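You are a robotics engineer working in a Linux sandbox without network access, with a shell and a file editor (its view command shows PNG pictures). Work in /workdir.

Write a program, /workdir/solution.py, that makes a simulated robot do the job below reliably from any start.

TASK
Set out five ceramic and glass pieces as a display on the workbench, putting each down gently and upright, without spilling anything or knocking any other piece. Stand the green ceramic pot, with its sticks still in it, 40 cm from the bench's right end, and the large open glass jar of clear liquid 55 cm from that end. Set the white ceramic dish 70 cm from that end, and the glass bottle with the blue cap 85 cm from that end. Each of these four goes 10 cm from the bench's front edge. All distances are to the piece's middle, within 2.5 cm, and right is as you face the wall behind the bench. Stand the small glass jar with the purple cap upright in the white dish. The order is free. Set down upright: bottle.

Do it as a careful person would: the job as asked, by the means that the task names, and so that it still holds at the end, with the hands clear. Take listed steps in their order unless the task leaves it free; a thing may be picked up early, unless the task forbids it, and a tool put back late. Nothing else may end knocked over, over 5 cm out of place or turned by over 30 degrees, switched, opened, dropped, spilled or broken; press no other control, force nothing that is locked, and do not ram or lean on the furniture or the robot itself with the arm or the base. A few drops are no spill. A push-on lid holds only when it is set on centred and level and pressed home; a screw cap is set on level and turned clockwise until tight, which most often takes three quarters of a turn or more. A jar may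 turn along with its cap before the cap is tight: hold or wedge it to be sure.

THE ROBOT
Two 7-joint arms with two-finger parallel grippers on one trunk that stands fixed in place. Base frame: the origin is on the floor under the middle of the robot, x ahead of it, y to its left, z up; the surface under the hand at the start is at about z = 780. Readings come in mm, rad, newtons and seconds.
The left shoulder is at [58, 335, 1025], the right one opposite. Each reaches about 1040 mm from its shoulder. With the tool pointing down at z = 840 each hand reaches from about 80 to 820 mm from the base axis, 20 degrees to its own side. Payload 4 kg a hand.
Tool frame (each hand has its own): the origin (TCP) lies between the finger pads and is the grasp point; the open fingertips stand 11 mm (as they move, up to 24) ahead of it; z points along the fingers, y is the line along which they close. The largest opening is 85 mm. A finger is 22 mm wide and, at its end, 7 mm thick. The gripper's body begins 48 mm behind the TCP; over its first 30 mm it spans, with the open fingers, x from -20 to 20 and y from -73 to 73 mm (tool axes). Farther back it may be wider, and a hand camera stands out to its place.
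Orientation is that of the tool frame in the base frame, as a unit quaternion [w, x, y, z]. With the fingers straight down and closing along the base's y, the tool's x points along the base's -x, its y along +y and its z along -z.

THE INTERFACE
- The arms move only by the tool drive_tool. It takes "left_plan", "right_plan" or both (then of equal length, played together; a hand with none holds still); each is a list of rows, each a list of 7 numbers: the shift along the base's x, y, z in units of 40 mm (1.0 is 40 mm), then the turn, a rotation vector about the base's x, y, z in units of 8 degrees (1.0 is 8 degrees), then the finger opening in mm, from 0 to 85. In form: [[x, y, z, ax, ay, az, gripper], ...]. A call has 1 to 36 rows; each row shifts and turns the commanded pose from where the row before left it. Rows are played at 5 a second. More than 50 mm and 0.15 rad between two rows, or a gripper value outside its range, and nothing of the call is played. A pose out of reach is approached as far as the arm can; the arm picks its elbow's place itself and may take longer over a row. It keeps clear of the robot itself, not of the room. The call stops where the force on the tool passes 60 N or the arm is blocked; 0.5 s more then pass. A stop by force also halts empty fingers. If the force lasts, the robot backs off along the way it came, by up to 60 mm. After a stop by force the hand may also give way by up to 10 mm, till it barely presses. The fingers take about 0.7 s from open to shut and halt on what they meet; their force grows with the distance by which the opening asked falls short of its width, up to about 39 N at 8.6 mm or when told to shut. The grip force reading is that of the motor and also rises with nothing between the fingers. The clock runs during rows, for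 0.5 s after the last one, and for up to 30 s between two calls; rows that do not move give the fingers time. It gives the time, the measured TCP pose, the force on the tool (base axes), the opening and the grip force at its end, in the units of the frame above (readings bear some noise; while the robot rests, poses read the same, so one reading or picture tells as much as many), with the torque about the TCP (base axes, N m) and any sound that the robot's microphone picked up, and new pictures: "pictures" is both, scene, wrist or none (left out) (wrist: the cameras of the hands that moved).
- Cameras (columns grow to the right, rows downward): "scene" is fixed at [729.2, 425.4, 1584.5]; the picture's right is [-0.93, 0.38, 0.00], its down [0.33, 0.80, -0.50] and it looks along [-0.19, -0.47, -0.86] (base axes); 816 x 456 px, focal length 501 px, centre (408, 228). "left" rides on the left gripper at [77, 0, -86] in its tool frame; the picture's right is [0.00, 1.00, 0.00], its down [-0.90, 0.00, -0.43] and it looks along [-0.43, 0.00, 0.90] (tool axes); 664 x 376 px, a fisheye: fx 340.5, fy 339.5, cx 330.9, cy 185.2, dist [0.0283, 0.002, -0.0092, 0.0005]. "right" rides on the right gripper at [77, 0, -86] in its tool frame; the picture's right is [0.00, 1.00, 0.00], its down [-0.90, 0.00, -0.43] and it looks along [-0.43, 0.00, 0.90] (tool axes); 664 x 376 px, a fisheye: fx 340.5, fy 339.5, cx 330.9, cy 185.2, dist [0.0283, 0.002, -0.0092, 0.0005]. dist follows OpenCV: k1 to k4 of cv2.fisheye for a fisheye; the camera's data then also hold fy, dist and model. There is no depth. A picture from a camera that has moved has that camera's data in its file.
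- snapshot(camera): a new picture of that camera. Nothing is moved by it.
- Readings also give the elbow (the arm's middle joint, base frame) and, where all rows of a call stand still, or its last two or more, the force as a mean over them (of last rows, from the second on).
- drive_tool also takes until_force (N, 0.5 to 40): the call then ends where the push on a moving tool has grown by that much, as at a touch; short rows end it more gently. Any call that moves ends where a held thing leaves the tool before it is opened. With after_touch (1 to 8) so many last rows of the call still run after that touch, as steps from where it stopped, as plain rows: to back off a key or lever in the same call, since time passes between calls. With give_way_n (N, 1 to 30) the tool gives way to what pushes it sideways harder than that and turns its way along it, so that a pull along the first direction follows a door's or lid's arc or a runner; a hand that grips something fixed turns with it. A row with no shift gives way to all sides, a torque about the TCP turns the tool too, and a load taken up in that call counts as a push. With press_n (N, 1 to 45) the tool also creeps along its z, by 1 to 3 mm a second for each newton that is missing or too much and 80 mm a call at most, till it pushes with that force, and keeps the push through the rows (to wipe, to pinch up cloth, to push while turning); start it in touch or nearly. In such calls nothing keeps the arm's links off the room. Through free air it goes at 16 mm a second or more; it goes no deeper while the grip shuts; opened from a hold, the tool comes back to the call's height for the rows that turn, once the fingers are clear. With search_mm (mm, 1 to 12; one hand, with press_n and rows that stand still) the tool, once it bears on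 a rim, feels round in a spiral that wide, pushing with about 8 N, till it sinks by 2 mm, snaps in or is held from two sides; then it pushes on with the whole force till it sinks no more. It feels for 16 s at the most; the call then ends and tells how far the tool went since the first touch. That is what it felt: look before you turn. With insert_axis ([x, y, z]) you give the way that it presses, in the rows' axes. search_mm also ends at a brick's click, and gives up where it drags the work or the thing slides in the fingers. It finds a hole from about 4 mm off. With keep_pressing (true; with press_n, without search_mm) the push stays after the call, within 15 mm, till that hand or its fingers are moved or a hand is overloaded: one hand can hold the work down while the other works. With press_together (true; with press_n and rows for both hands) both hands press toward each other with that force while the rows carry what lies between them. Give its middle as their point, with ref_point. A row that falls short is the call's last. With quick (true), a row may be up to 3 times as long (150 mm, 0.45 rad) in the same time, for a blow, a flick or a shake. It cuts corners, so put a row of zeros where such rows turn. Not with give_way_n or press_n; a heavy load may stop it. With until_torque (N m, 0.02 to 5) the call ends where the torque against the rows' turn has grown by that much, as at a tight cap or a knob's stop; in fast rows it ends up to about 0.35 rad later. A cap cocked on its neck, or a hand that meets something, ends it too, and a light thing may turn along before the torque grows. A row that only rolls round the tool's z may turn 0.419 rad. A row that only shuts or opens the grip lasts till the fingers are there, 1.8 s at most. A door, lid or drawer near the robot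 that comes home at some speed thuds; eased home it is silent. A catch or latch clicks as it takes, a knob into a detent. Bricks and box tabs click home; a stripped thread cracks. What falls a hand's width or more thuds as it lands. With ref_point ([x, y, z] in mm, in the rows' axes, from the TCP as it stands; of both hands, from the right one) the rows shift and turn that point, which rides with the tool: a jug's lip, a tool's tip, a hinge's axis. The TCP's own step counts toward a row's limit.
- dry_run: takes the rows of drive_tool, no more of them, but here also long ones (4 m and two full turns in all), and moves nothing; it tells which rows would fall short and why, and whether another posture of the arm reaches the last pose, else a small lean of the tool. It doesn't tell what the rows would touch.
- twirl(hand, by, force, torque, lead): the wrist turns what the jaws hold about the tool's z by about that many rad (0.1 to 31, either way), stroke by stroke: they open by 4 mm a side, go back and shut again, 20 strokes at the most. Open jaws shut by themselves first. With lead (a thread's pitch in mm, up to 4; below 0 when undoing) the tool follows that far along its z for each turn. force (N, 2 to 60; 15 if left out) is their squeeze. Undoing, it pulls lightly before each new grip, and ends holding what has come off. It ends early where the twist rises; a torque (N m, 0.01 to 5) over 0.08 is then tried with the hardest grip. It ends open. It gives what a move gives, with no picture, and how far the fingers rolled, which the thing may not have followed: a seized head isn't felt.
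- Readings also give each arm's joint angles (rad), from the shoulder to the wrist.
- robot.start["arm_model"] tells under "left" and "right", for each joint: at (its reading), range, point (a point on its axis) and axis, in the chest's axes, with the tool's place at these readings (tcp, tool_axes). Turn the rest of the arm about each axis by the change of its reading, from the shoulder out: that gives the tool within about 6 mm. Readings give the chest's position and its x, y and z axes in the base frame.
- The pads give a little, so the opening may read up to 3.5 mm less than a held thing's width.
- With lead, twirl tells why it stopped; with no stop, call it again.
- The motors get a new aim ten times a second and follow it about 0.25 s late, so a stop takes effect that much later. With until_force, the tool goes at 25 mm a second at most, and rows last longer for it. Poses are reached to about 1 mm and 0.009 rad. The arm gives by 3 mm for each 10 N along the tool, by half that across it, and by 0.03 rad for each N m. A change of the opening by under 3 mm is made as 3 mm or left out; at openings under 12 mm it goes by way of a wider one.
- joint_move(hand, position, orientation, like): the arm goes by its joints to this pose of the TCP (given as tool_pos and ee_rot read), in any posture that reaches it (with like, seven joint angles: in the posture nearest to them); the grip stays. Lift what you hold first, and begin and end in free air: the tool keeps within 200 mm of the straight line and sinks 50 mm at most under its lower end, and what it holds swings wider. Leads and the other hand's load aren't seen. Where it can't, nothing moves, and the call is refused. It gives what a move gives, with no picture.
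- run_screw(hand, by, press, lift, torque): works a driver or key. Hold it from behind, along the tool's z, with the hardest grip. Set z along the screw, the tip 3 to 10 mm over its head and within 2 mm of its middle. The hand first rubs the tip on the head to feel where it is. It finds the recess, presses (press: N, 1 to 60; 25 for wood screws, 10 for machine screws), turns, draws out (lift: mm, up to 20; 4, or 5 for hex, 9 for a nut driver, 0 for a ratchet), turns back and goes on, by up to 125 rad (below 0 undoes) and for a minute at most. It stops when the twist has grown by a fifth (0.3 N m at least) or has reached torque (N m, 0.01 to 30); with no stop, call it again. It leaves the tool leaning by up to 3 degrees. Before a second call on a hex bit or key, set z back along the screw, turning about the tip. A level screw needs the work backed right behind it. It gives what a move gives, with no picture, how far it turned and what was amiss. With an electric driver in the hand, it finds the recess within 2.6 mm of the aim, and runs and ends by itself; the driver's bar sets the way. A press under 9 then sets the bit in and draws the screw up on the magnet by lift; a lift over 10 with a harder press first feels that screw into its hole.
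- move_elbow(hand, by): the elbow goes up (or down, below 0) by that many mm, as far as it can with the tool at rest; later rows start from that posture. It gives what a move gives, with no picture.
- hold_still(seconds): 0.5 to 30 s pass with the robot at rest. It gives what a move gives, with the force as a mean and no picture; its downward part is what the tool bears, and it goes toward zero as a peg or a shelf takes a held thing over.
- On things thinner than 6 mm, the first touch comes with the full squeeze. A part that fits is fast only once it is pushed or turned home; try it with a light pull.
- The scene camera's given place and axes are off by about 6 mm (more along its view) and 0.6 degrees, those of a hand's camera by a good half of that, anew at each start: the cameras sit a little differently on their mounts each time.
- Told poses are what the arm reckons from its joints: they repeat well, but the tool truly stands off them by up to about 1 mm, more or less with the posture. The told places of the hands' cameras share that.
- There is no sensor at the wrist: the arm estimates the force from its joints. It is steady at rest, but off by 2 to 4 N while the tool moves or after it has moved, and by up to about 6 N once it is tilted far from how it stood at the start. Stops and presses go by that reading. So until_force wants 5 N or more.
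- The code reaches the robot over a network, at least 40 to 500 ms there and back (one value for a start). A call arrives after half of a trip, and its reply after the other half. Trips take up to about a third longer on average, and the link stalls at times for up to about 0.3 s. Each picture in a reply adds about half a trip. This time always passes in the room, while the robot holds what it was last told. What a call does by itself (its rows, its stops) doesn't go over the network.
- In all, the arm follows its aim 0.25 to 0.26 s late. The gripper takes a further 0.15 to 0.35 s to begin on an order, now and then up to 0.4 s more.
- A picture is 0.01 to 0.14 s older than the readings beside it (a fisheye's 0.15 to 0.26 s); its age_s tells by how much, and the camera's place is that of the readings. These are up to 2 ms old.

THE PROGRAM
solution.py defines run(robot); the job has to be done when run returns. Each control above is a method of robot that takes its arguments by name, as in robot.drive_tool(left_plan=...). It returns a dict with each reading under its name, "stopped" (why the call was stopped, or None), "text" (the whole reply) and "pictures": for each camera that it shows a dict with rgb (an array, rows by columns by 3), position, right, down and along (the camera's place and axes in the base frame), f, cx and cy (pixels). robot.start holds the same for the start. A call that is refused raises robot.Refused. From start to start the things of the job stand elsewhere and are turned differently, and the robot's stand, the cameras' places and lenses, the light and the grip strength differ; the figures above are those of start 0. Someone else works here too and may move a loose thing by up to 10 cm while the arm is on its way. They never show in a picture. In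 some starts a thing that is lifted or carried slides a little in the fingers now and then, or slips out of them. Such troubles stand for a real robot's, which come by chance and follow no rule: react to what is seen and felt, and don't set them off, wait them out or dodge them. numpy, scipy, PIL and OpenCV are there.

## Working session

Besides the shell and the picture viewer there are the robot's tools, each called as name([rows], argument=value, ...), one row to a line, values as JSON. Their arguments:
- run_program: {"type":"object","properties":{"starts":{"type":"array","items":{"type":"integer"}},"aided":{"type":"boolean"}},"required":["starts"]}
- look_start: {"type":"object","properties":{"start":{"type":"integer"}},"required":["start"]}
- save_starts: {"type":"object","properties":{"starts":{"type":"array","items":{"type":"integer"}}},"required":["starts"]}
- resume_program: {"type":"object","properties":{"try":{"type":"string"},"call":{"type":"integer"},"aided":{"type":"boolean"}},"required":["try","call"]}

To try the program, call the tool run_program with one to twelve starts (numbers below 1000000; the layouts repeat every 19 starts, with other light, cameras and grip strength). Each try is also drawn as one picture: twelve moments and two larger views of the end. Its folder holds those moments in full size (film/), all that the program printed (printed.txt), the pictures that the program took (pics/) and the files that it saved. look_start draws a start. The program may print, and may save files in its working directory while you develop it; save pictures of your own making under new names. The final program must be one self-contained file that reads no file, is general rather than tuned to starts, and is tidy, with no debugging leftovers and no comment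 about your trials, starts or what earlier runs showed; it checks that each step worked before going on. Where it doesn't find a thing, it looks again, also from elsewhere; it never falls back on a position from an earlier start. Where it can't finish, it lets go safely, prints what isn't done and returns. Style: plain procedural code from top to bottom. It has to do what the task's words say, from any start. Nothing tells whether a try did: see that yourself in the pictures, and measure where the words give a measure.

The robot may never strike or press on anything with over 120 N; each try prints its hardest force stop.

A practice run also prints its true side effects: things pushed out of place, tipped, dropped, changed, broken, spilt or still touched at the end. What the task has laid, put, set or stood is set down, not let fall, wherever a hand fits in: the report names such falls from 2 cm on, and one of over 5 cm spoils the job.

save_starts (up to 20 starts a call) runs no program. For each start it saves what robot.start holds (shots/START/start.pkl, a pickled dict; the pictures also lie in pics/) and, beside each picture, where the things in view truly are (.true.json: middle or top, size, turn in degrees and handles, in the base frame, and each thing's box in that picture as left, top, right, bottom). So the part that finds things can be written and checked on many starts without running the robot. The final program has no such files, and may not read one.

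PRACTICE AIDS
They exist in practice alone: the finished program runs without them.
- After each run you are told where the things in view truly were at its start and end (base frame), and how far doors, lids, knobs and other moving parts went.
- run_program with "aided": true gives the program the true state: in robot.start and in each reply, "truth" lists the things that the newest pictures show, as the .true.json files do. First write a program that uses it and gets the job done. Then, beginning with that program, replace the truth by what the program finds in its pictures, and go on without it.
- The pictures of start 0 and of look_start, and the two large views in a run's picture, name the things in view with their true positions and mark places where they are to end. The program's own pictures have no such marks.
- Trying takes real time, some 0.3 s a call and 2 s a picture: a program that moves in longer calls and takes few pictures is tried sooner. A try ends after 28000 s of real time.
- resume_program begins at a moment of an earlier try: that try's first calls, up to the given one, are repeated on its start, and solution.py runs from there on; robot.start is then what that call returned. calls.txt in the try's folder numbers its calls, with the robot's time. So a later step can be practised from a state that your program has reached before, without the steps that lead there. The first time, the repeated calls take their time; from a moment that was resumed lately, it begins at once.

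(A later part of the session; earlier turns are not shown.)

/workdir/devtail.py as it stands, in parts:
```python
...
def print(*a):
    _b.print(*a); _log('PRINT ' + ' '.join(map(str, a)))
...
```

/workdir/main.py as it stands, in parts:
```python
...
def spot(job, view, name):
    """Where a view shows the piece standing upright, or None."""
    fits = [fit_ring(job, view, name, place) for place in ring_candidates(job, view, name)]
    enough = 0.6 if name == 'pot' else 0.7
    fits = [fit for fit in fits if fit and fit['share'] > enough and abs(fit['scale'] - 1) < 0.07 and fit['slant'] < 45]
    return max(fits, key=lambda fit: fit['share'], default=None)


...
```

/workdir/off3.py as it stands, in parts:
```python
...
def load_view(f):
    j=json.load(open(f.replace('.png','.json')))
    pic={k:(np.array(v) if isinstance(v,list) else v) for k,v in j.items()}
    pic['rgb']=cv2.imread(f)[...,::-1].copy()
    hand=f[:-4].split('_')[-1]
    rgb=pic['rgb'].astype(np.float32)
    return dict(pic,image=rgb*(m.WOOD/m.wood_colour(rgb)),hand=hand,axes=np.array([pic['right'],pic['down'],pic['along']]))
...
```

run_program(starts=[93,94,95,96,97,98,99,1041,20537,311111,654321,999983])

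```text
start 93: the program ran to its end; ended at 327 s after 216 calls; force stops 0; side effects: none; picture: runs/015_start93/film.png
truly, at the start (base frame, mm): brush pot middle [700.0, -160.0, 822.0], turned -90.0 degrees; workbench top [610.0, 270.0, 780.0], turned -90.0 degrees; rinsing jar middle [680.0, -67.0, 823.0], turned -26.0 degrees; thinner dish middle [564.0, 96.0, 792.0], turned -145.0 degrees; thinner bottle middle [564.0, 486.0, 826.0], turned 97.0 degrees; cement jar middle [700.0, 280.0, 806.0], turned -90.0 degrees; stirring stick middle [715.0, -171.0, 847.0], turned -94.0 degrees; stirring stick middle [715.0, -149.0, 847.0], turned -86.0 degrees; stirring stick middle [717.0, -160.0, 846.0], turned -90.0 degrees; wax tin middle [805.0, -180.0, 787.0], turned -90.0 degrees; thinner bottle cap middle [564.0, 486.0, 870.0], turned 97.0 degrees; cement jar cap middle [700.0, 280.0, 830.0], turned -90.0 degrees; dusting brush middle [757.0, -384.0, 785.0], turned -89.0 degrees; cement brush middle [795.0, -361.0, 783.0], turned -92.0 degrees; wide paint brush middle [830.0, -362.0, 784.0], turned -86.0 degrees
truly, at the end (base frame, mm): brush pot middle [579.0, -282.0, 822.0], turned -90.0 degrees; workbench top [610.0, 270.0, 780.0], turned -90.0 degrees; rinsing jar middle [578.0, -132.0, 823.0], turned -26.0 degrees; thinner dish middle [578.0, 18.0, 792.0], turned -146.0 degrees; thinner bottle middle [580.0, 169.0, 826.0], turned 97.0 degrees; cement jar middle [579.0, 17.0, 810.0], turned -90.0 degrees; stirring stick middle [590.0, -285.0, 843.0], turned -95.0 degrees; stirring stick middle [596.0, -281.0, 846.0], turned -89.0 degrees; stirring stick middle [592.0, -273.0, 845.0], turned -76.0 degrees; thinner bottle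 cap middle [580.0, 169.0, 870.0], turned 97.0 degrees; dusting brush middle [757.0, -384.0, 785.0], turned -89.0 degrees; cement brush middle [795.0, -361.0, 783.0], turned -92.0 degrees; front left wheel middle [845.0, 404.0, 804.0], turned to -0.0 degrees (shut 0.0, open 360.0); truck cab middle [887.0, 428.0, 841.0], turned -89.0 degrees; wide paint brush middle [830.0, -362.0, 784.0], turned -86.0 degrees; buffing sponge middle [795.0, -635.0, 790.0]
truly, parts that move: front left wheel turns from 0 (shut) to 360 (open) degrees: -0 at the start, -0 to -0 on the way, -0 at the end; magnifier head turns from -15 (shut) to 60 (open) degrees: -0 at the start, -0 to -0 on the way, -0 at the end; rear left wheel turns from 0 (shut) to 360 (open) degrees: -0 at the start, -0 to -0 on the way, -0 at the end
The pot stands 2 mm from its place.
The jar stands 1 mm from its place.
The dish stands 1 mm from its place.
The bottle stands 1 mm from its place.
The small jar stands 2 mm from its place.

start 94: the program ran to its end; ended at 379 s after 222 calls; force stops 0; side effects: none; picture: runs/015_start94/film.png
truly, at the start (base frame, mm): brush pot middle [750.0, -210.0, 822.0], turned -90.0 degrees; workbench top [660.0, 220.0, 780.0], turned -90.0 degrees; rinsing jar middle [715.0, -105.0, 823.0], turned -103.0 degrees; thinner dish middle [619.0, 177.0, 792.0], turned 108.0 degrees; thinner bottle middle [637.0, 523.0, 826.0], turned 176.0 degrees; cement jar middle [750.0, 230.0, 806.0], turned -90.0 degrees; cement jar cap middle [750.0, 230.0, 830.0], turned -90.0 degrees; thinner bottle cap middle [637.0, 523.0, 870.0], turned 176.0 degrees
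truly, at the end (base frame, mm): brush pot middle [629.0, -331.0, 822.0], turned -90.0 degrees; workbench top [660.0, 220.0, 780.0], turned -90.0 degrees; rinsing jar middle [627.0, -180.0, 823.0], turned -104.0 degrees; thinner dish middle [628.0, -29.0, 792.0], turned 108.0 degrees; thinner bottle middle [631.0, 121.0, 826.0], turned 176.0 degrees; cement jar middle [628.0, -28.0, 810.0], turned -90.0 degrees; stirring stick middle [640.0, -336.0, 843.0], turned -93.0 degrees; stirring stick middle [645.0, -331.0, 846.0], turned -90.0 degrees; stirring stick middle [640.0, -325.0, 843.0], turned -85.0 degrees; dusting brush middle [807.0, -434.0, 785.0], turned -89.0 degrees; thinner bottle cap middle [631.0, 121.0, 870.0], turned 176.0 degrees; cement brush middle [845.0, -411.0, 783.0], turned -92.0 degrees
truly, parts that move: rear left wheel turns from 0 (shut) to 360 (open) degrees: -0 at the start, -0 to -0 on the way, -0 at the end; clothes peg leg turns from 0 (shut) to 14 (open) degrees: -0 at the start, -0 to -0 on the way, -0 at the end; clothes peg leg turns from 0 (shut) to 14 (open) degrees: -0 at the start, -0 to -0 on the way, -0 at the end; front left wheel turns from 0 (shut) to 360 (open) degrees: -0 at the start, -0 to -0 on the way, -0 at the end; clothes peg leg turns from 0 (shut) to 14 (open) degrees: -0 at the start, -0 to -0 on the way, -0 at the end
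The pot stands 1 mm from its place.
The jar stands 3 mm from its place.
The dish stands 2 mm from its place.
The bottle stands 3 mm from its place.
The small jar stands 1 mm from its place.

start 95: the program ran to its end; ended at 308 s after 241 calls; force stops 0; side effects: none; picture: runs/015_start95/film.png
truly, at the start (base frame, mm): brush pot middle [700.0, -160.0, 822.0], turned -90.0 degrees; workbench top [610.0, 270.0, 780.0], turned -90.0 degrees; rinsing jar middle [633.0, -64.0, 823.0], turned -133.0 degrees; thinner dish middle [601.0, 95.0, 792.0], turned -11.0 degrees; thinner bottle middle [720.0, 152.0, 826.0], turned -80.0 degrees; cement jar middle [700.0, 280.0, 806.0], turned -90.0 degrees; stirring stick middle [715.0, -171.0, 847.0], turned -94.0 degrees; stirring stick middle [717.0, -160.0, 846.0], turned -90.0 degrees; stirring stick middle [715.0, -149.0, 847.0], turned -86.0 degrees; thinner bottle cap middle [720.0, 152.0, 870.0], turned -80.0 degrees; cement jar cap middle [700.0, 280.0, 830.0], turned -90.0 degrees; wax tin middle [805.0, -180.0, 787.0], turned -90.0 degrees; dusting brush middle [757.0, -384.0, 785.0], turned -89.0 degrees; cement brush middle [795.0, -361.0, 783.0], turned -92.0 degrees; wide paint brush middle [830.0, -362.0, 784.0], turned -86.0 degrees
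truly, at the end (base frame, mm): brush pot middle [580.0, -281.0, 822.0], turned -90.0 degrees; workbench top [610.0, 270.0, 780.0], turned -90.0 degrees; rinsing jar middle [580.0, -131.0, 823.0], turned -133.0 degrees; thinner dish middle [580.0, 20.0, 792.0], turned -11.0 degrees; thinner bottle middle [580.0, 171.0, 826.0], turned -89.0 degrees; cement jar middle [579.0, 20.0, 810.0], turned -84.0 degrees; stirring stick middle [591.0, -285.0, 844.0], turned -91.0 degrees; stirring stick middle [593.0, -283.0, 843.0], turned -89.0 degrees; stirring stick middle [591.0, -276.0, 843.0], turned -89.0 degrees; thinner bottle cap middle [580.0, 171.0, 870.0], turned -89.0 degrees; dusting brush middle [757.0, -384.0, 785.0], turned -89.0 degrees; cement brush middle [795.0, -361.0, 783.0], turned -92.0 degrees; front left wheel middle [845.0, 404.0, 804.0], turned to -0.0 degrees (shut 0.0, open 360.0); truck cab middle [887.0, 428.0, 841.0], turned -89.0 degrees; wide paint brush middle [830.0, -362.0, 784.0], turned -86.0 degrees; buffing sponge middle [795.0, -635.0, 790.0]
truly, parts that move: front left wheel turns from 0 (shut) to 360 (open) degrees: -0 at the start, -0 to -0 on the way, -0 at the end; rear left wheel turns from 0 (shut) to 360 (open) degrees: -0 at the start, -0 to -0 on the way, -0 at the end
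The bottle has slid in the fingers; setting it down.
The pot stands 1 mm from its place.
The jar stands 1 mm from its place.
The dish stands 1 mm from its place.
The bottle stands 2 mm from its place.
The small jar stands 1 mm from its place.

start 96: the program ran to its end; ended at 407 s after 223 calls; force stops 0; side effects: none; picture: runs/015_start96/film.png
truly, at the start (base frame, mm): brush pot middle [750.0, -160.0, 822.0], turned -90.0 degrees; workbench top [660.0, 270.0, 780.0], turned -90.0 degrees; rinsing jar middle [769.0, -15.0, 823.0], turned -1.0 degrees; thinner dish middle [592.0, 137.0, 792.0], turned 144.0 degrees; thinner bottle middle [600.0, 554.0, 826.0], turned 106.0 degrees; cement jar middle [750.0, 280.0, 806.0], turned -90.0 degrees; cement jar cap middle [750.0, 280.0, 830.0], turned -90.0 degrees
truly, at the end (base frame, mm): brush pot middle [630.0, -281.0, 822.0], turned -92.0 degrees; workbench top [660.0, 270.0, 780.0], turned -90.0 degrees; rinsing jar middle [630.0, -131.0, 823.0], turned -1.0 degrees; thinner dish middle [630.0, 19.0, 792.0], turned 143.0 degrees; thinner bottle middle [630.0, 168.0, 826.0], turned 105.0 degrees; cement jar middle [630.0, 20.0, 810.0], turned -90.0 degrees; stirring stick middle [641.0, -285.0, 843.0], turned -100.0 degrees; stirring stick middle [646.0, -280.0, 847.0], turned -80.0 degrees; stirring stick middle [643.0, -272.0, 845.0], turned -77.0 degrees; thinner bottle cap middle [630.0, 168.0, 870.0], turned 105.0 degrees; dusting brush middle [807.0, -384.0, 785.0], turned -89.0 degrees; cement brush middle [845.0, -361.0, 783.0], turned -92.0 degrees
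truly, parts that move: front left wheel turns from 0 (shut) to 360 (open) degrees: -0 at the start, -0 to -0 on the way, -0 at the end; clothes peg leg turns from 0 (shut) to 14 (open) degrees: -0 at the start, -0 to -0 on the way, -0 at the end; front right wheel turns from 0 (shut) to 360 (open) degrees: -0 at the start, -0 to -0 on the way, -0 at the end; rear left wheel turns from 0 (shut) to 360 (open) degrees: -0 at the start, -0 to -0 on the way, -0 at the end; rear right wheel turns from 0 (shut) to 360 (open) degrees: -0 at the start, -0 to -0 on the way, -0 at the end
The pot stands 1 mm from its place.
The jar stands 1 mm from its place.
The dish stands 1 mm from its place.
The bottle stands 1 mm from its place.
The small jar stands 1 mm from its place.

start 97: the program ran to its end; ended at 337 s after 244 calls; force stops 0; side effects: none; picture: runs/015_start97/film.png
truly, at the start (base frame, mm): brush pot middle [700.0, -160.0, 822.0], turned -90.0 degrees; workbench top [610.0, 270.0, 780.0], turned -90.0 degrees; rinsing jar middle [678.0, -1.0, 823.0], turned -99.0 degrees; thinner dish middle [578.0, 235.0, 792.0], turned 49.0 degrees; thinner bottle middle [549.0, 561.0, 826.0], turned 23.0 degrees; cement jar middle [700.0, 280.0, 806.0], turned -90.0 degrees; cement jar cap middle [700.0, 280.0, 830.0], turned -90.0 degrees; thinner bottle cap middle [549.0, 561.0, 870.0], turned 23.0 degrees; buffing sponge middle [795.0, -635.0, 790.0]; dusting brush middle [757.0, -384.0, 785.0], turned -89.0 degrees
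truly, at the end (base frame, mm): brush pot middle [581.0, -277.0, 822.0], turned -90.0 degrees; workbench top [610.0, 270.0, 780.0], turned -90.0 degrees; rinsing jar middle [580.0, -128.0, 823.0], turned -99.0 degrees; thinner dish middle [581.0, 23.0, 792.0], turned 58.0 degrees; thinner bottle middle [582.0, 172.0, 826.0], turned 23.0 degrees; cement jar middle [581.0, 23.0, 810.0], turned -91.0 degrees; stirring stick middle [593.0, -282.0, 843.0], turned -92.0 degrees; stirring stick middle [598.0, -277.0, 847.0], turned -80.0 degrees; stirring stick middle [595.0, -269.0, 845.0], turned -77.0 degrees; thinner bottle cap middle [582.0, 172.0, 870.0], turned 23.0 degrees; dusting brush middle [757.0, -384.0, 785.0], turned -89.0 degrees; cement brush middle [795.0, -361.0, 783.0], turned -92.0 degrees; front left wheel middle [845.0, 404.0, 804.0], turned to -0.0 degrees (shut 0.0, open 360.0); truck cab middle [887.0, 428.0, 841.0], turned -89.0 degrees; wide paint brush middle [830.0, -362.0, 784.0], turned -86.0 degrees; buffing sponge middle [795.0, -635.0, 790.0]
truly, parts that move: front left wheel turns from 0 (shut) to 360 (open) degrees: -0 at the start, -0 to -0 on the way, -0 at the end; rear left wheel turns from 0 (shut) to 360 (open) degrees: -0 at the start, -0 to -0 on the way, -0 at the end
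The dish was lost or stopped on the way.
The pot stands 1 mm from its place.
The jar stands 0 mm from its place.
The dish stands 1 mm from its place.
The bottle stands 1 mm from its place.
The small jar stands 1 mm from its place.

start 98: the program ran to its end; ended at 288 s after 216 calls; force stops 0; side effects: none; picture: runs/015_start98/film.png
truly, at the start (base frame, mm): brush pot middle [650.0, -260.0, 822.0], turned -90.0 degrees; workbench top [560.0, 170.0, 780.0], turned -90.0 degrees; rinsing jar middle [530.0, -106.0, 823.0], turned -160.0 degrees; thinner dish middle [580.0, 88.0, 792.0], turned 174.0 degrees; thinner bottle middle [663.0, 529.0, 826.0], turned -139.0 degrees; cement jar middle [650.0, 180.0, 806.0], turned -90.0 degrees; stirring stick middle [665.0, -249.0, 847.0], turned -86.0 degrees; stirring stick middle [667.0, -260.0, 846.0], turned -90.0 degrees; stirring stick middle [665.0, -271.0, 847.0], turned -94.0 degrees; cement jar cap middle [650.0, 180.0, 830.0], turned -90.0 degrees; wax tin middle [755.0, -280.0, 787.0], turned -90.0 degrees; cement brush middle [745.0, -461.0, 783.0], turned -92.0 degrees; dusting brush middle [707.0, -484.0, 785.0], turned -89.0 degrees
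truly, at the end (base frame, mm): brush pot middle [530.0, -377.0, 822.0], turned -90.0 degrees; workbench top [560.0, 170.0, 780.0], turned -90.0 degrees; rinsing jar middle [529.0, -228.0, 823.0], turned -160.0 degrees; thinner dish middle [529.0, -78.0, 792.0], turned 175.0 degrees; thinner bottle middle [530.0, 73.0, 826.0], turned -138.0 degrees; cement jar middle [529.0, -78.0, 810.0], turned -90.0 degrees; stirring stick middle [541.0, -383.0, 843.0], turned -90.0 degrees; stirring stick middle [543.0, -378.0, 844.0], turned -90.0 degrees; stirring stick middle [541.0, -372.0, 843.0], turned -90.0 degrees; dusting brush middle [707.0, -484.0, 785.0], turned -89.0 degrees; cement brush middle [745.0, -461.0, 783.0], turned -92.0 degrees; magnifier head middle [852.0, 468.0, 1254.0], turned to -0.0 degrees (shut -15.0, open 60.0); wide paint brush middle [780.0, -462.0, 784.0], turned -86.0 degrees; truck cab middle [837.0, 328.0, 841.0], turned -89.0 degrees; wax tin middle [755.0, -280.0, 787.0], turned -90.0 degrees; front left wheel middle [795.0, 304.0, 804.0], turned to -0.0 degrees (shut 0.0, open 360.0)
truly, parts that move: magnifier head turns from -15 (shut) to 60 (open) degrees: -0 at the start, -0 to -0 on the way, -0 at the end; front left wheel turns from 0 (shut) to 360 (open) degrees: -0 at the start, -0 to -0 on the way, -0 at the end; rear left wheel turns from 0 (shut) to 360 (open) degrees: -0 at the start, -0 to -0 on the way, -0 at the end; clothes peg leg turns from 0 (shut) to 14 (open) degrees: -0 at the start, -0 to -0 on the way, -0 at the end
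The pot stands 2 mm from its place.
The jar stands 2 mm from its place.
The dish stands 2 mm from its place.
The bottle stands 1 mm from its place.
The small jar stands 1 mm from its place.

start 99: the program ran to its end; ended at 356 s after 222 calls; force stops 0; side effects: none; picture: runs/015_start99/film.png
truly, at the start (base frame, mm): brush pot middle [700.0, -210.0, 822.0], turned -90.0 degrees; workbench top [610.0, 220.0, 780.0], turned -90.0 degrees; rinsing jar middle [595.0, -20.0, 823.0], turned 79.0 degrees; thinner dish middle [597.0, 310.0, 792.0], turned -161.0 degrees; thinner bottle middle [696.0, 499.0, 826.0], turned -172.0 degrees; cement jar middle [700.0, 230.0, 806.0], turned -90.0 degrees; cement jar cap middle [700.0, 230.0, 830.0], turned -90.0 degrees; thinner bottle cap middle [696.0, 499.0, 870.0], turned -172.0 degrees
truly, at the end (base frame, mm): brush pot middle [580.0, -331.0, 822.0], turned -90.0 degrees; workbench top [610.0, 220.0, 780.0], turned -90.0 degrees; rinsing jar middle [580.0, -181.0, 823.0], turned 79.0 degrees; thinner dish middle [578.0, -31.0, 792.0], turned -161.0 degrees; thinner bottle middle [580.0, 119.0, 826.0], turned -171.0 degrees; cement jar middle [579.0, -31.0, 810.0], turned -90.0 degrees; stirring stick middle [591.0, -335.0, 843.0], turned -91.0 degrees; stirring stick middle [597.0, -330.0, 847.0], turned -79.0 degrees; stirring stick middle [594.0, -323.0, 845.0], turned -78.0 degrees; dusting brush middle [757.0, -434.0, 785.0], turned -89.0 degrees; thinner bottle cap middle [580.0, 119.0, 870.0], turned -171.0 degrees; cement brush middle [795.0, -411.0, 783.0], turned -92.0 degrees; wide paint brush middle [830.0, -412.0, 784.0], turned -86.0 degrees; front left wheel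 middle [845.0, 354.0, 804.0], turned to -0.0 degrees (shut 0.0, open 360.0); truck cab middle [887.0, 378.0, 841.0], turned -89.0 degrees; fine paint brush middle [862.0, -411.0, 783.0], turned -89.0 degrees
truly, parts that move: front left wheel turns from 0 (shut) to 360 (open) degrees: -0 at the start, -0 to -0 on the way, -0 at the end; rear left wheel turns from 0 (shut) to 360 (open) degrees: -0 at the start, -0 to -0 on the way, -0 at the end; clothes peg leg turns from 0 (shut) to 14 (open) degrees: -0 at the start, -0 to -0 on the way, -0 at the end; clothes peg leg turns from 0 (shut) to 14 (open) degrees: -0 at the start, -0 to -0 on the way, -0 at the end; rear right wheel turns from 0 (shut) to 360 (open) degrees: -0 at the start, -0 to -0 on the way, -0 at the end; front right wheel turns from 0 (shut) to 360 (open) degrees: -0 at the start, -0 to -0 on the way, -0 at the end
The pot stands 2 mm from its place.
The jar stands 1 mm from its place.
The dish stands 1 mm from its place.
The bottle stands 1 mm from its place.
The small jar stands 1 mm from its place.

start 1041: the program ran to its end; ended at 329 s after 211 calls; force stops 0; side effects: none; picture: runs/015_start1041/film.png
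truly, at the start (base frame, mm): brush pot middle [750.0, -210.0, 822.0], turned -90.0 degrees; workbench top [660.0, 220.0, 780.0], turned -90.0 degrees; rinsing jar middle [755.0, -115.0, 823.0], turned -164.0 degrees; thinner dish middle [583.0, 42.0, 792.0], turned -136.0 degrees; thinner bottle middle [591.0, 330.0, 826.0], turned -66.0 degrees; cement jar middle [750.0, 230.0, 806.0], turned -90.0 degrees; thinner bottle cap middle [591.0, 330.0, 870.0], turned -66.0 degrees; stirring stick middle [765.0, -222.0, 847.0], turned -94.0 degrees; stirring stick middle [765.0, -199.0, 847.0], turned -86.0 degrees; stirring stick middle [767.0, -210.0, 846.0], turned -90.0 degrees; cement jar cap middle [750.0, 230.0, 830.0], turned -90.0 degrees; wax tin middle [855.0, -230.0, 787.0], turned -90.0 degrees
truly, at the end (base frame, mm): brush pot middle [630.0, -329.0, 822.0], turned -90.0 degrees; workbench top [660.0, 220.0, 780.0], turned -90.0 degrees; rinsing jar middle [631.0, -179.0, 823.0], turned -164.0 degrees; thinner dish middle [630.0, -29.0, 792.0], turned -136.0 degrees; thinner bottle middle [630.0, 121.0, 826.0], turned -67.0 degrees; cement jar middle [630.0, -28.0, 810.0], turned -90.0 degrees; stirring stick middle [642.0, -333.0, 843.0], turned -93.0 degrees; stirring stick middle [645.0, -328.0, 846.0], turned -65.0 degrees; stirring stick middle [643.0, -321.0, 845.0], turned -79.0 degrees; thinner bottle cap middle [630.0, 121.0, 870.0], turned -67.0 degrees; dusting brush middle [807.0, -434.0, 785.0], turned -89.0 degrees; cement brush middle [845.0, -411.0, 783.0], turned -92.0 degrees
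truly, parts that move: rear left wheel turns from 0 (shut) to 360 (open) degrees: -0 at the start, -0 to -0 on the way, -0 at the end; magnifier head turns from -15 (shut) to 60 (open) degrees: -0 at the start, -0 to -0 on the way, -0 at the end; clothes peg leg turns from 0 (shut) to 14 (open) degrees: -0 at the start, -0 to -0 on the way, -0 at the end; clothes peg leg turns from 0 (shut) to 14 (open) degrees: -0 at the start, -0 to -0 on the way, -0 at the end; front left wheel turns from 0 (shut) to 360 (open) degrees: -0 at the start, -0 to -0 on the way, -0 at the end
The pot stands 0 mm from its place.
The jar stands 2 mm from its place.
The dish stands 1 mm from its place.
The bottle stands 2 mm from its place.
The small jar stands 1 mm from its place.

start 20537: the program ran to its end; ended at 342 s after 215 calls; force stops 0; side effects: none; picture: runs/015_start20537/film.png
truly, at the start (base frame, mm): brush pot middle [700.0, -160.0, 822.0], turned -90.0 degrees; workbench top [610.0, 270.0, 780.0], turned -90.0 degrees; rinsing jar middle [680.0, -67.0, 823.0], turned -26.0 degrees; thinner dish middle [564.0, 96.0, 792.0], turned -145.0 degrees; thinner bottle middle [564.0, 486.0, 826.0], turned 97.0 degrees; cement jar middle [700.0, 280.0, 806.0], turned -90.0 degrees; stirring stick middle [715.0, -149.0, 847.0], turned -86.0 degrees; stirring stick middle [715.0, -171.0, 847.0], turned -94.0 degrees; stirring stick middle [717.0, -160.0, 846.0], turned -90.0 degrees; wax tin middle [805.0, -180.0, 787.0], turned -90.0 degrees; thinner bottle cap middle [564.0, 486.0, 870.0], turned 97.0 degrees; cement jar cap middle [700.0, 280.0, 830.0], turned -90.0 degrees; cement brush middle [795.0, -361.0, 783.0], turned -92.0 degrees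; dusting brush middle [757.0, -384.0, 785.0], turned -89.0 degrees; wide paint brush middle [830.0, -362.0, 784.0], turned -86.0 degrees
truly, at the end (base frame, mm): brush pot middle [580.0, -280.0, 822.0], turned -90.0 degrees; workbench top [610.0, 270.0, 780.0], turned -90.0 degrees; rinsing jar middle [579.0, -130.0, 823.0], turned -26.0 degrees; thinner dish middle [579.0, 19.0, 792.0], turned -146.0 degrees; thinner bottle middle [580.0, 170.0, 826.0], turned 97.0 degrees; cement jar middle [579.0, 19.0, 810.0], turned -90.0 degrees; stirring stick middle [591.0, -285.0, 843.0], turned -93.0 degrees; stirring stick middle [597.0, -279.0, 846.0], turned -90.0 degrees; stirring stick middle [591.0, -274.0, 843.0], turned -85.0 degrees; thinner bottle cap middle [580.0, 170.0, 870.0], turned 97.0 degrees; dusting brush middle [757.0, -384.0, 785.0], turned -89.0 degrees; cement brush middle [795.0, -361.0, 783.0], turned -92.0 degrees; front left wheel middle [845.0, 404.0, 804.0], turned to -0.0 degrees (shut 0.0, open 360.0); truck cab middle [887.0, 428.0, 841.0], turned -89.0 degrees; wide paint brush middle [830.0, -362.0, 784.0], turned -86.0 degrees; buffing sponge middle [795.0, -635.0, 790.0]
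truly, parts that move: front left wheel turns from 0 (shut) to 360 (open) degrees: -0 at the start, -0 to -0 on the way, -0 at the end; magnifier head turns from -15 (shut) to 60 (open) degrees: -0 at the start, -0 to -0 on the way, -0 at the end; rear left wheel turns from 0 (shut) to 360 (open) degrees: -0 at the start, -0 to -0 on the way, -0 at the end
The pot stands 1 mm from its place.
The jar stands 2 mm from its place.
The dish stands 2 mm from its place.
The bottle stands 2 mm from its place.
The small jar stands 1 mm from its place.

start 311111: the program ran to its end; ended at 314 s after 222 calls; force stops 0; side effects: none; picture: runs/015_start311111/film.png
truly, at the start (base frame, mm): brush pot middle [750.0, -260.0, 822.0], turned -90.0 degrees; workbench top [660.0, 170.0, 780.0], turned -90.0 degrees; rinsing jar middle [719.0, -72.0, 823.0], turned 115.0 degrees; thinner dish middle [587.0, 160.0, 792.0], turned 141.0 degrees; thinner bottle middle [632.0, 401.0, 826.0], turned -169.0 degrees; cement jar middle [750.0, 180.0, 806.0], turned -90.0 degrees; thinner bottle cap middle [632.0, 401.0, 870.0], turned -169.0 degrees; cement jar cap middle [750.0, 180.0, 830.0], turned -90.0 degrees
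truly, at the end (base frame, mm): brush pot middle [630.0, -381.0, 822.0], turned -88.0 degrees; workbench top [660.0, 170.0, 780.0], turned -90.0 degrees; rinsing jar middle [630.0, -230.0, 823.0], turned 115.0 degrees; thinner dish middle [629.0, -80.0, 792.0], turned 141.0 degrees; thinner bottle middle [631.0, 69.0, 826.0], turned -169.0 degrees; cement jar middle [629.0, -81.0, 810.0], turned -90.0 degrees; stirring stick middle [644.0, -388.0, 845.0], turned -98.0 degrees; stirring stick middle [642.0, -382.0, 843.0], turned -84.0 degrees; stirring stick middle [641.0, -376.0, 843.0], turned -83.0 degrees; dusting brush middle [807.0, -484.0, 785.0], turned -89.0 degrees; cement brush middle [845.0, -461.0, 783.0], turned -92.0 degrees; thinner bottle cap middle [631.0, 69.0, 870.0], turned -169.0 degrees; cement jar cap middle [629.0, -81.0, 834.0], turned -90.0 degrees
truly, parts that move: rear left wheel turns from 0 (shut) to 360 (open) degrees: -0 at the start, -0 to -0 on the way, -0 at the end; clothes peg leg turns from 0 (shut) to 14 (open) degrees: -0 at the start, -0 to -0 on the way, -0 at the end; clothes peg leg turns from 0 (shut) to 14 (open) degrees: -0 at the start, -0 to -0 on the way, -0 at the end; clothes peg leg turns from 0 (shut) to 14 (open) degrees: -0 at the start, -0 to -0 on the way, -0 at the end; front left wheel turns from 0 (shut) to 360 (open) degrees: -0 at the start, -0 to -0 on the way, -0 at the end; front right wheel turns from 0 (shut) to 360 (open) degrees: -0 at the start, -0 to -0 on the way, -0 at the end
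The pot stands 1 mm from its place.
The jar stands 0 mm from its place.
The dish stands 0 mm from its place.
The bottle stands 2 mm from its place.
The small jar stands 0 mm from its place.

start 654321: the program ran to its end; ended at 303 s after 228 calls; force stops 0; side effects: none; picture: runs/015_start654321/film.png
truly, at the start (base frame, mm): brush pot middle [750.0, -210.0, 822.0], turned -90.0 degrees; workbench top [660.0, 220.0, 780.0], turned -90.0 degrees; rinsing jar middle [715.0, -105.0, 823.0], turned -103.0 degrees; thinner dish middle [619.0, 177.0, 792.0], turned 108.0 degrees; thinner bottle middle [637.0, 523.0, 826.0], turned 176.0 degrees; cement jar middle [750.0, 230.0, 806.0], turned -90.0 degrees; thinner bottle cap middle [637.0, 523.0, 870.0], turned 176.0 degrees; cement jar cap middle [750.0, 230.0, 830.0], turned -90.0 degrees
truly, at the end (base frame, mm): brush pot middle [630.0, -331.0, 822.0], turned -90.0 degrees; workbench top [660.0, 220.0, 780.0], turned -90.0 degrees; rinsing jar middle [630.0, -180.0, 823.0], turned -103.0 degrees; thinner dish middle [628.0, -29.0, 792.0], turned 103.0 degrees; thinner bottle middle [629.0, 120.0, 826.0], turned 176.0 degrees; cement jar middle [628.0, -29.0, 810.0], turned -90.0 degrees; stirring stick middle [640.0, -336.0, 844.0], turned -92.0 degrees; stirring stick middle [642.0, -331.0, 844.0], turned -89.0 degrees; stirring stick middle [641.0, -325.0, 843.0], turned -80.0 degrees; thinner bottle cap middle [629.0, 120.0, 870.0], turned 176.0 degrees; dusting brush middle [807.0, -434.0, 785.0], turned -89.0 degrees; cement brush middle [845.0, -411.0, 783.0], turned -92.0 degrees
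truly, parts that move: rear left wheel turns from 0 (shut) to 360 (open) degrees: -0 at the start, -0 to -0 on the way, -0 at the end; clothes peg leg turns from 0 (shut) to 14 (open) degrees: -0 at the start, -0 to -0 on the way, -0 at the end; clothes peg leg turns from 0 (shut) to 14 (open) degrees: -0 at the start, -0 to -0 on the way, -0 at the end; front left wheel turns from 0 (shut) to 360 (open) degrees: -0 at the start, -0 to -0 on the way, -0 at the end; rear right wheel turns from 0 (shut) to 360 (open) degrees: -0 at the start, -0 to -0 on the way, -0 at the end; clothes peg leg turns from 0 (shut) to 14 (open) degrees: -0 at the start, -0 to -0 on the way, -0 at the end; front right wheel turns from 0 (shut) to 360 (open) degrees: -0 at the start, -0 to -0 on the way, -0 at the end
The dish or a neighbour is not where it was.
The pot stands 1 mm from its place.
The jar stands 1 mm from its place.
The dish stands 2 mm from its place.
The bottle stands 3 mm from its place.
The small jar stands 1 mm from its place.

start 999983: the program ran to its end; ended at 281 s after 214 calls; force stops 0; side effects: none; picture: runs/015_start999983/film.png
truly, at the start (base frame, mm): brush pot middle [700.0, -260.0, 822.0], turned -90.0 degrees; workbench top [610.0, 170.0, 780.0], turned -90.0 degrees; rinsing jar middle [680.0, -73.0, 823.0], turned 69.0 degrees; thinner dish middle [564.0, 64.0, 792.0], turned 45.0 degrees; thinner bottle middle [568.0, 245.0, 826.0], turned -16.0 degrees; cement jar middle [700.0, 180.0, 806.0], turned -90.0 degrees; thinner bottle cap middle [568.0, 245.0, 870.0], turned -16.0 degrees; cement jar cap middle [700.0, 180.0, 830.0], turned -90.0 degrees; stirring stick middle [715.0, -249.0, 847.0], turned -86.0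 degrees; stirring stick middle [717.0, -260.0, 846.0], turned -90.0 degrees; stirring stick middle [715.0, -271.0, 847.0], turned -94.0 degrees; wax tin middle [805.0, -280.0, 787.0], turned -90.0 degrees; rear left wheel middle [858.0, 25.0, 804.0], turned to -0.0 degrees (shut 0.0, open 360.0); model fire truck middle [890.0, 151.0, 824.0], turned -89.0 degrees; boom rest middle [888.0, 254.0, 854.0], turned -89.0 degrees; front left wheel middle [845.0, 304.0, 804.0], turned to -0.0 degrees (shut 0.0, open 360.0)
truly, at the end (base frame, mm): brush pot middle [581.0, -384.0, 822.0], turned -90.0 degrees; workbench top [610.0, 170.0, 780.0], turned -90.0 degrees; rinsing jar middle [581.0, -233.0, 823.0], turned 69.0 degrees; thinner dish middle [581.0, -83.0, 792.0], turned 40.0 degrees; thinner bottle middle [581.0, 67.0, 826.0], turned -16.0 degrees; cement jar middle [581.0, -85.0, 810.0], turned -90.0 degrees; stirring stick middle [592.0, -389.0, 844.0], turned -90.0 degrees; stirring stick middle [594.0, -384.0, 844.0], turned -88.0 degrees; stirring stick middle [593.0, -377.0, 843.0], turned -83.0 degrees; dusting brush middle [757.0, -484.0, 785.0], turned -89.0 degrees; cement brush middle [795.0, -461.0, 783.0], turned -92.0 degrees; wide paint brush middle [830.0, -462.0, 784.0], turned -86.0 degrees; wax tin middle [805.0, -280.0, 787.0], turned -90.0 degrees; thinner bottle cap middle [581.0, 67.0, 870.0], turned -16.0 degrees; truck cab middle [887.0, 328.0, 841.0], turned -89.0 degrees; cement jar cap middle [581.0, -85.0, 834.0], turned -90.0 degrees
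truly, parts that move: rear left wheel turns from 0 (shut) to 360 (open) degrees: -0 at the start, -0 to -0 on the way, -0 at the end; front left wheel turns from 0 (shut) to 360 (open) degrees: -0 at the start, -0 to -0 on the way, -0 at the end; clothes peg leg turns from 0 (shut) to 14 (open) degrees: -0 at the start, -0 to -0 on the way, -0 at the end; clothes peg leg turns from 0 (shut) to 14 (open) degrees: -0 at the start, -0 to -0 on the way, -0 at the end
The pot stands 3 mm from its place.
The jar stands 2 mm from its place.
The dish stands 2 mm from its place.
The bottle stands 3 mm from its place.
The small jar stands 1 mm from its place.
```

```bash
cd /workdir && md5sum solution.py main.py runs/014_start81/solution.py runs/015_start999983/solution.py && cat > off10.py <<'EOF'
import main as m, numpy as np, glob, sys
from off3 import load_view
for d, X in (('runs/015_start654321', 660), ('runs/015_start97', 610)):
    job = dict(top=780., mount={h: np.zeros(3) for h in m.SIDE}, front=np.array([X - 130., 0]), inward=np.array([1., 0]), leftward=np.array([0, 1.]))
    last = None; print(d)
    for f in sorted(glob.glob(d + '/pics/*.png')):
        if '/000_' in f: continue
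        s = m.spot(job, load_view(f), 'dish')
        if s and (last is None or np.linalg.norm(s['place'] - last) > 15):
            last = s['place']; print('  ', f.split('/')[-1], np.round(last))
EOF
python3 off10.py
```

```text
5763afdf9e88895baa10697ebc0bb0d2  solution.py
5763afdf9e88895baa10697ebc0bb0d2  main.py
5763afdf9e88895baa10697ebc0bb0d2  runs/014_start81/solution.py
5763afdf9e88895baa10697ebc0bb0d2  runs/015_start999983/solution.py
runs/015_start654321
   019_left.png [617. 178.]
   116_left.png [624. 147.]
   120_left.png [636. 104.]
   155_left.png [627. -30.]
runs/015_start97
   019_left.png [578. 235.]
   139_left.png [579. 205.]
   177_left.png [581.  23.]
```

View /workdir/runs/015_start97/film.png

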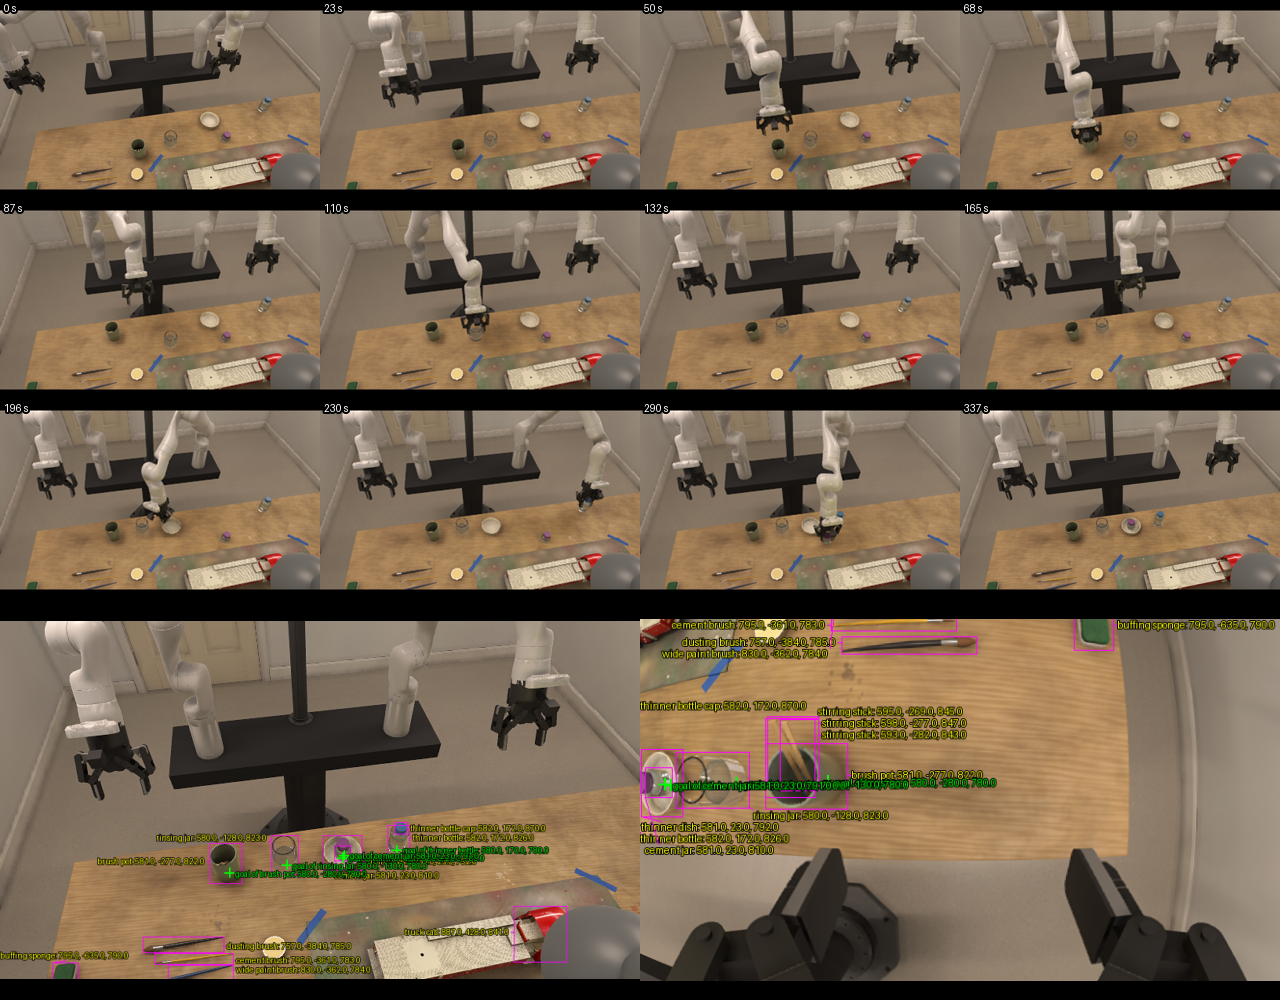

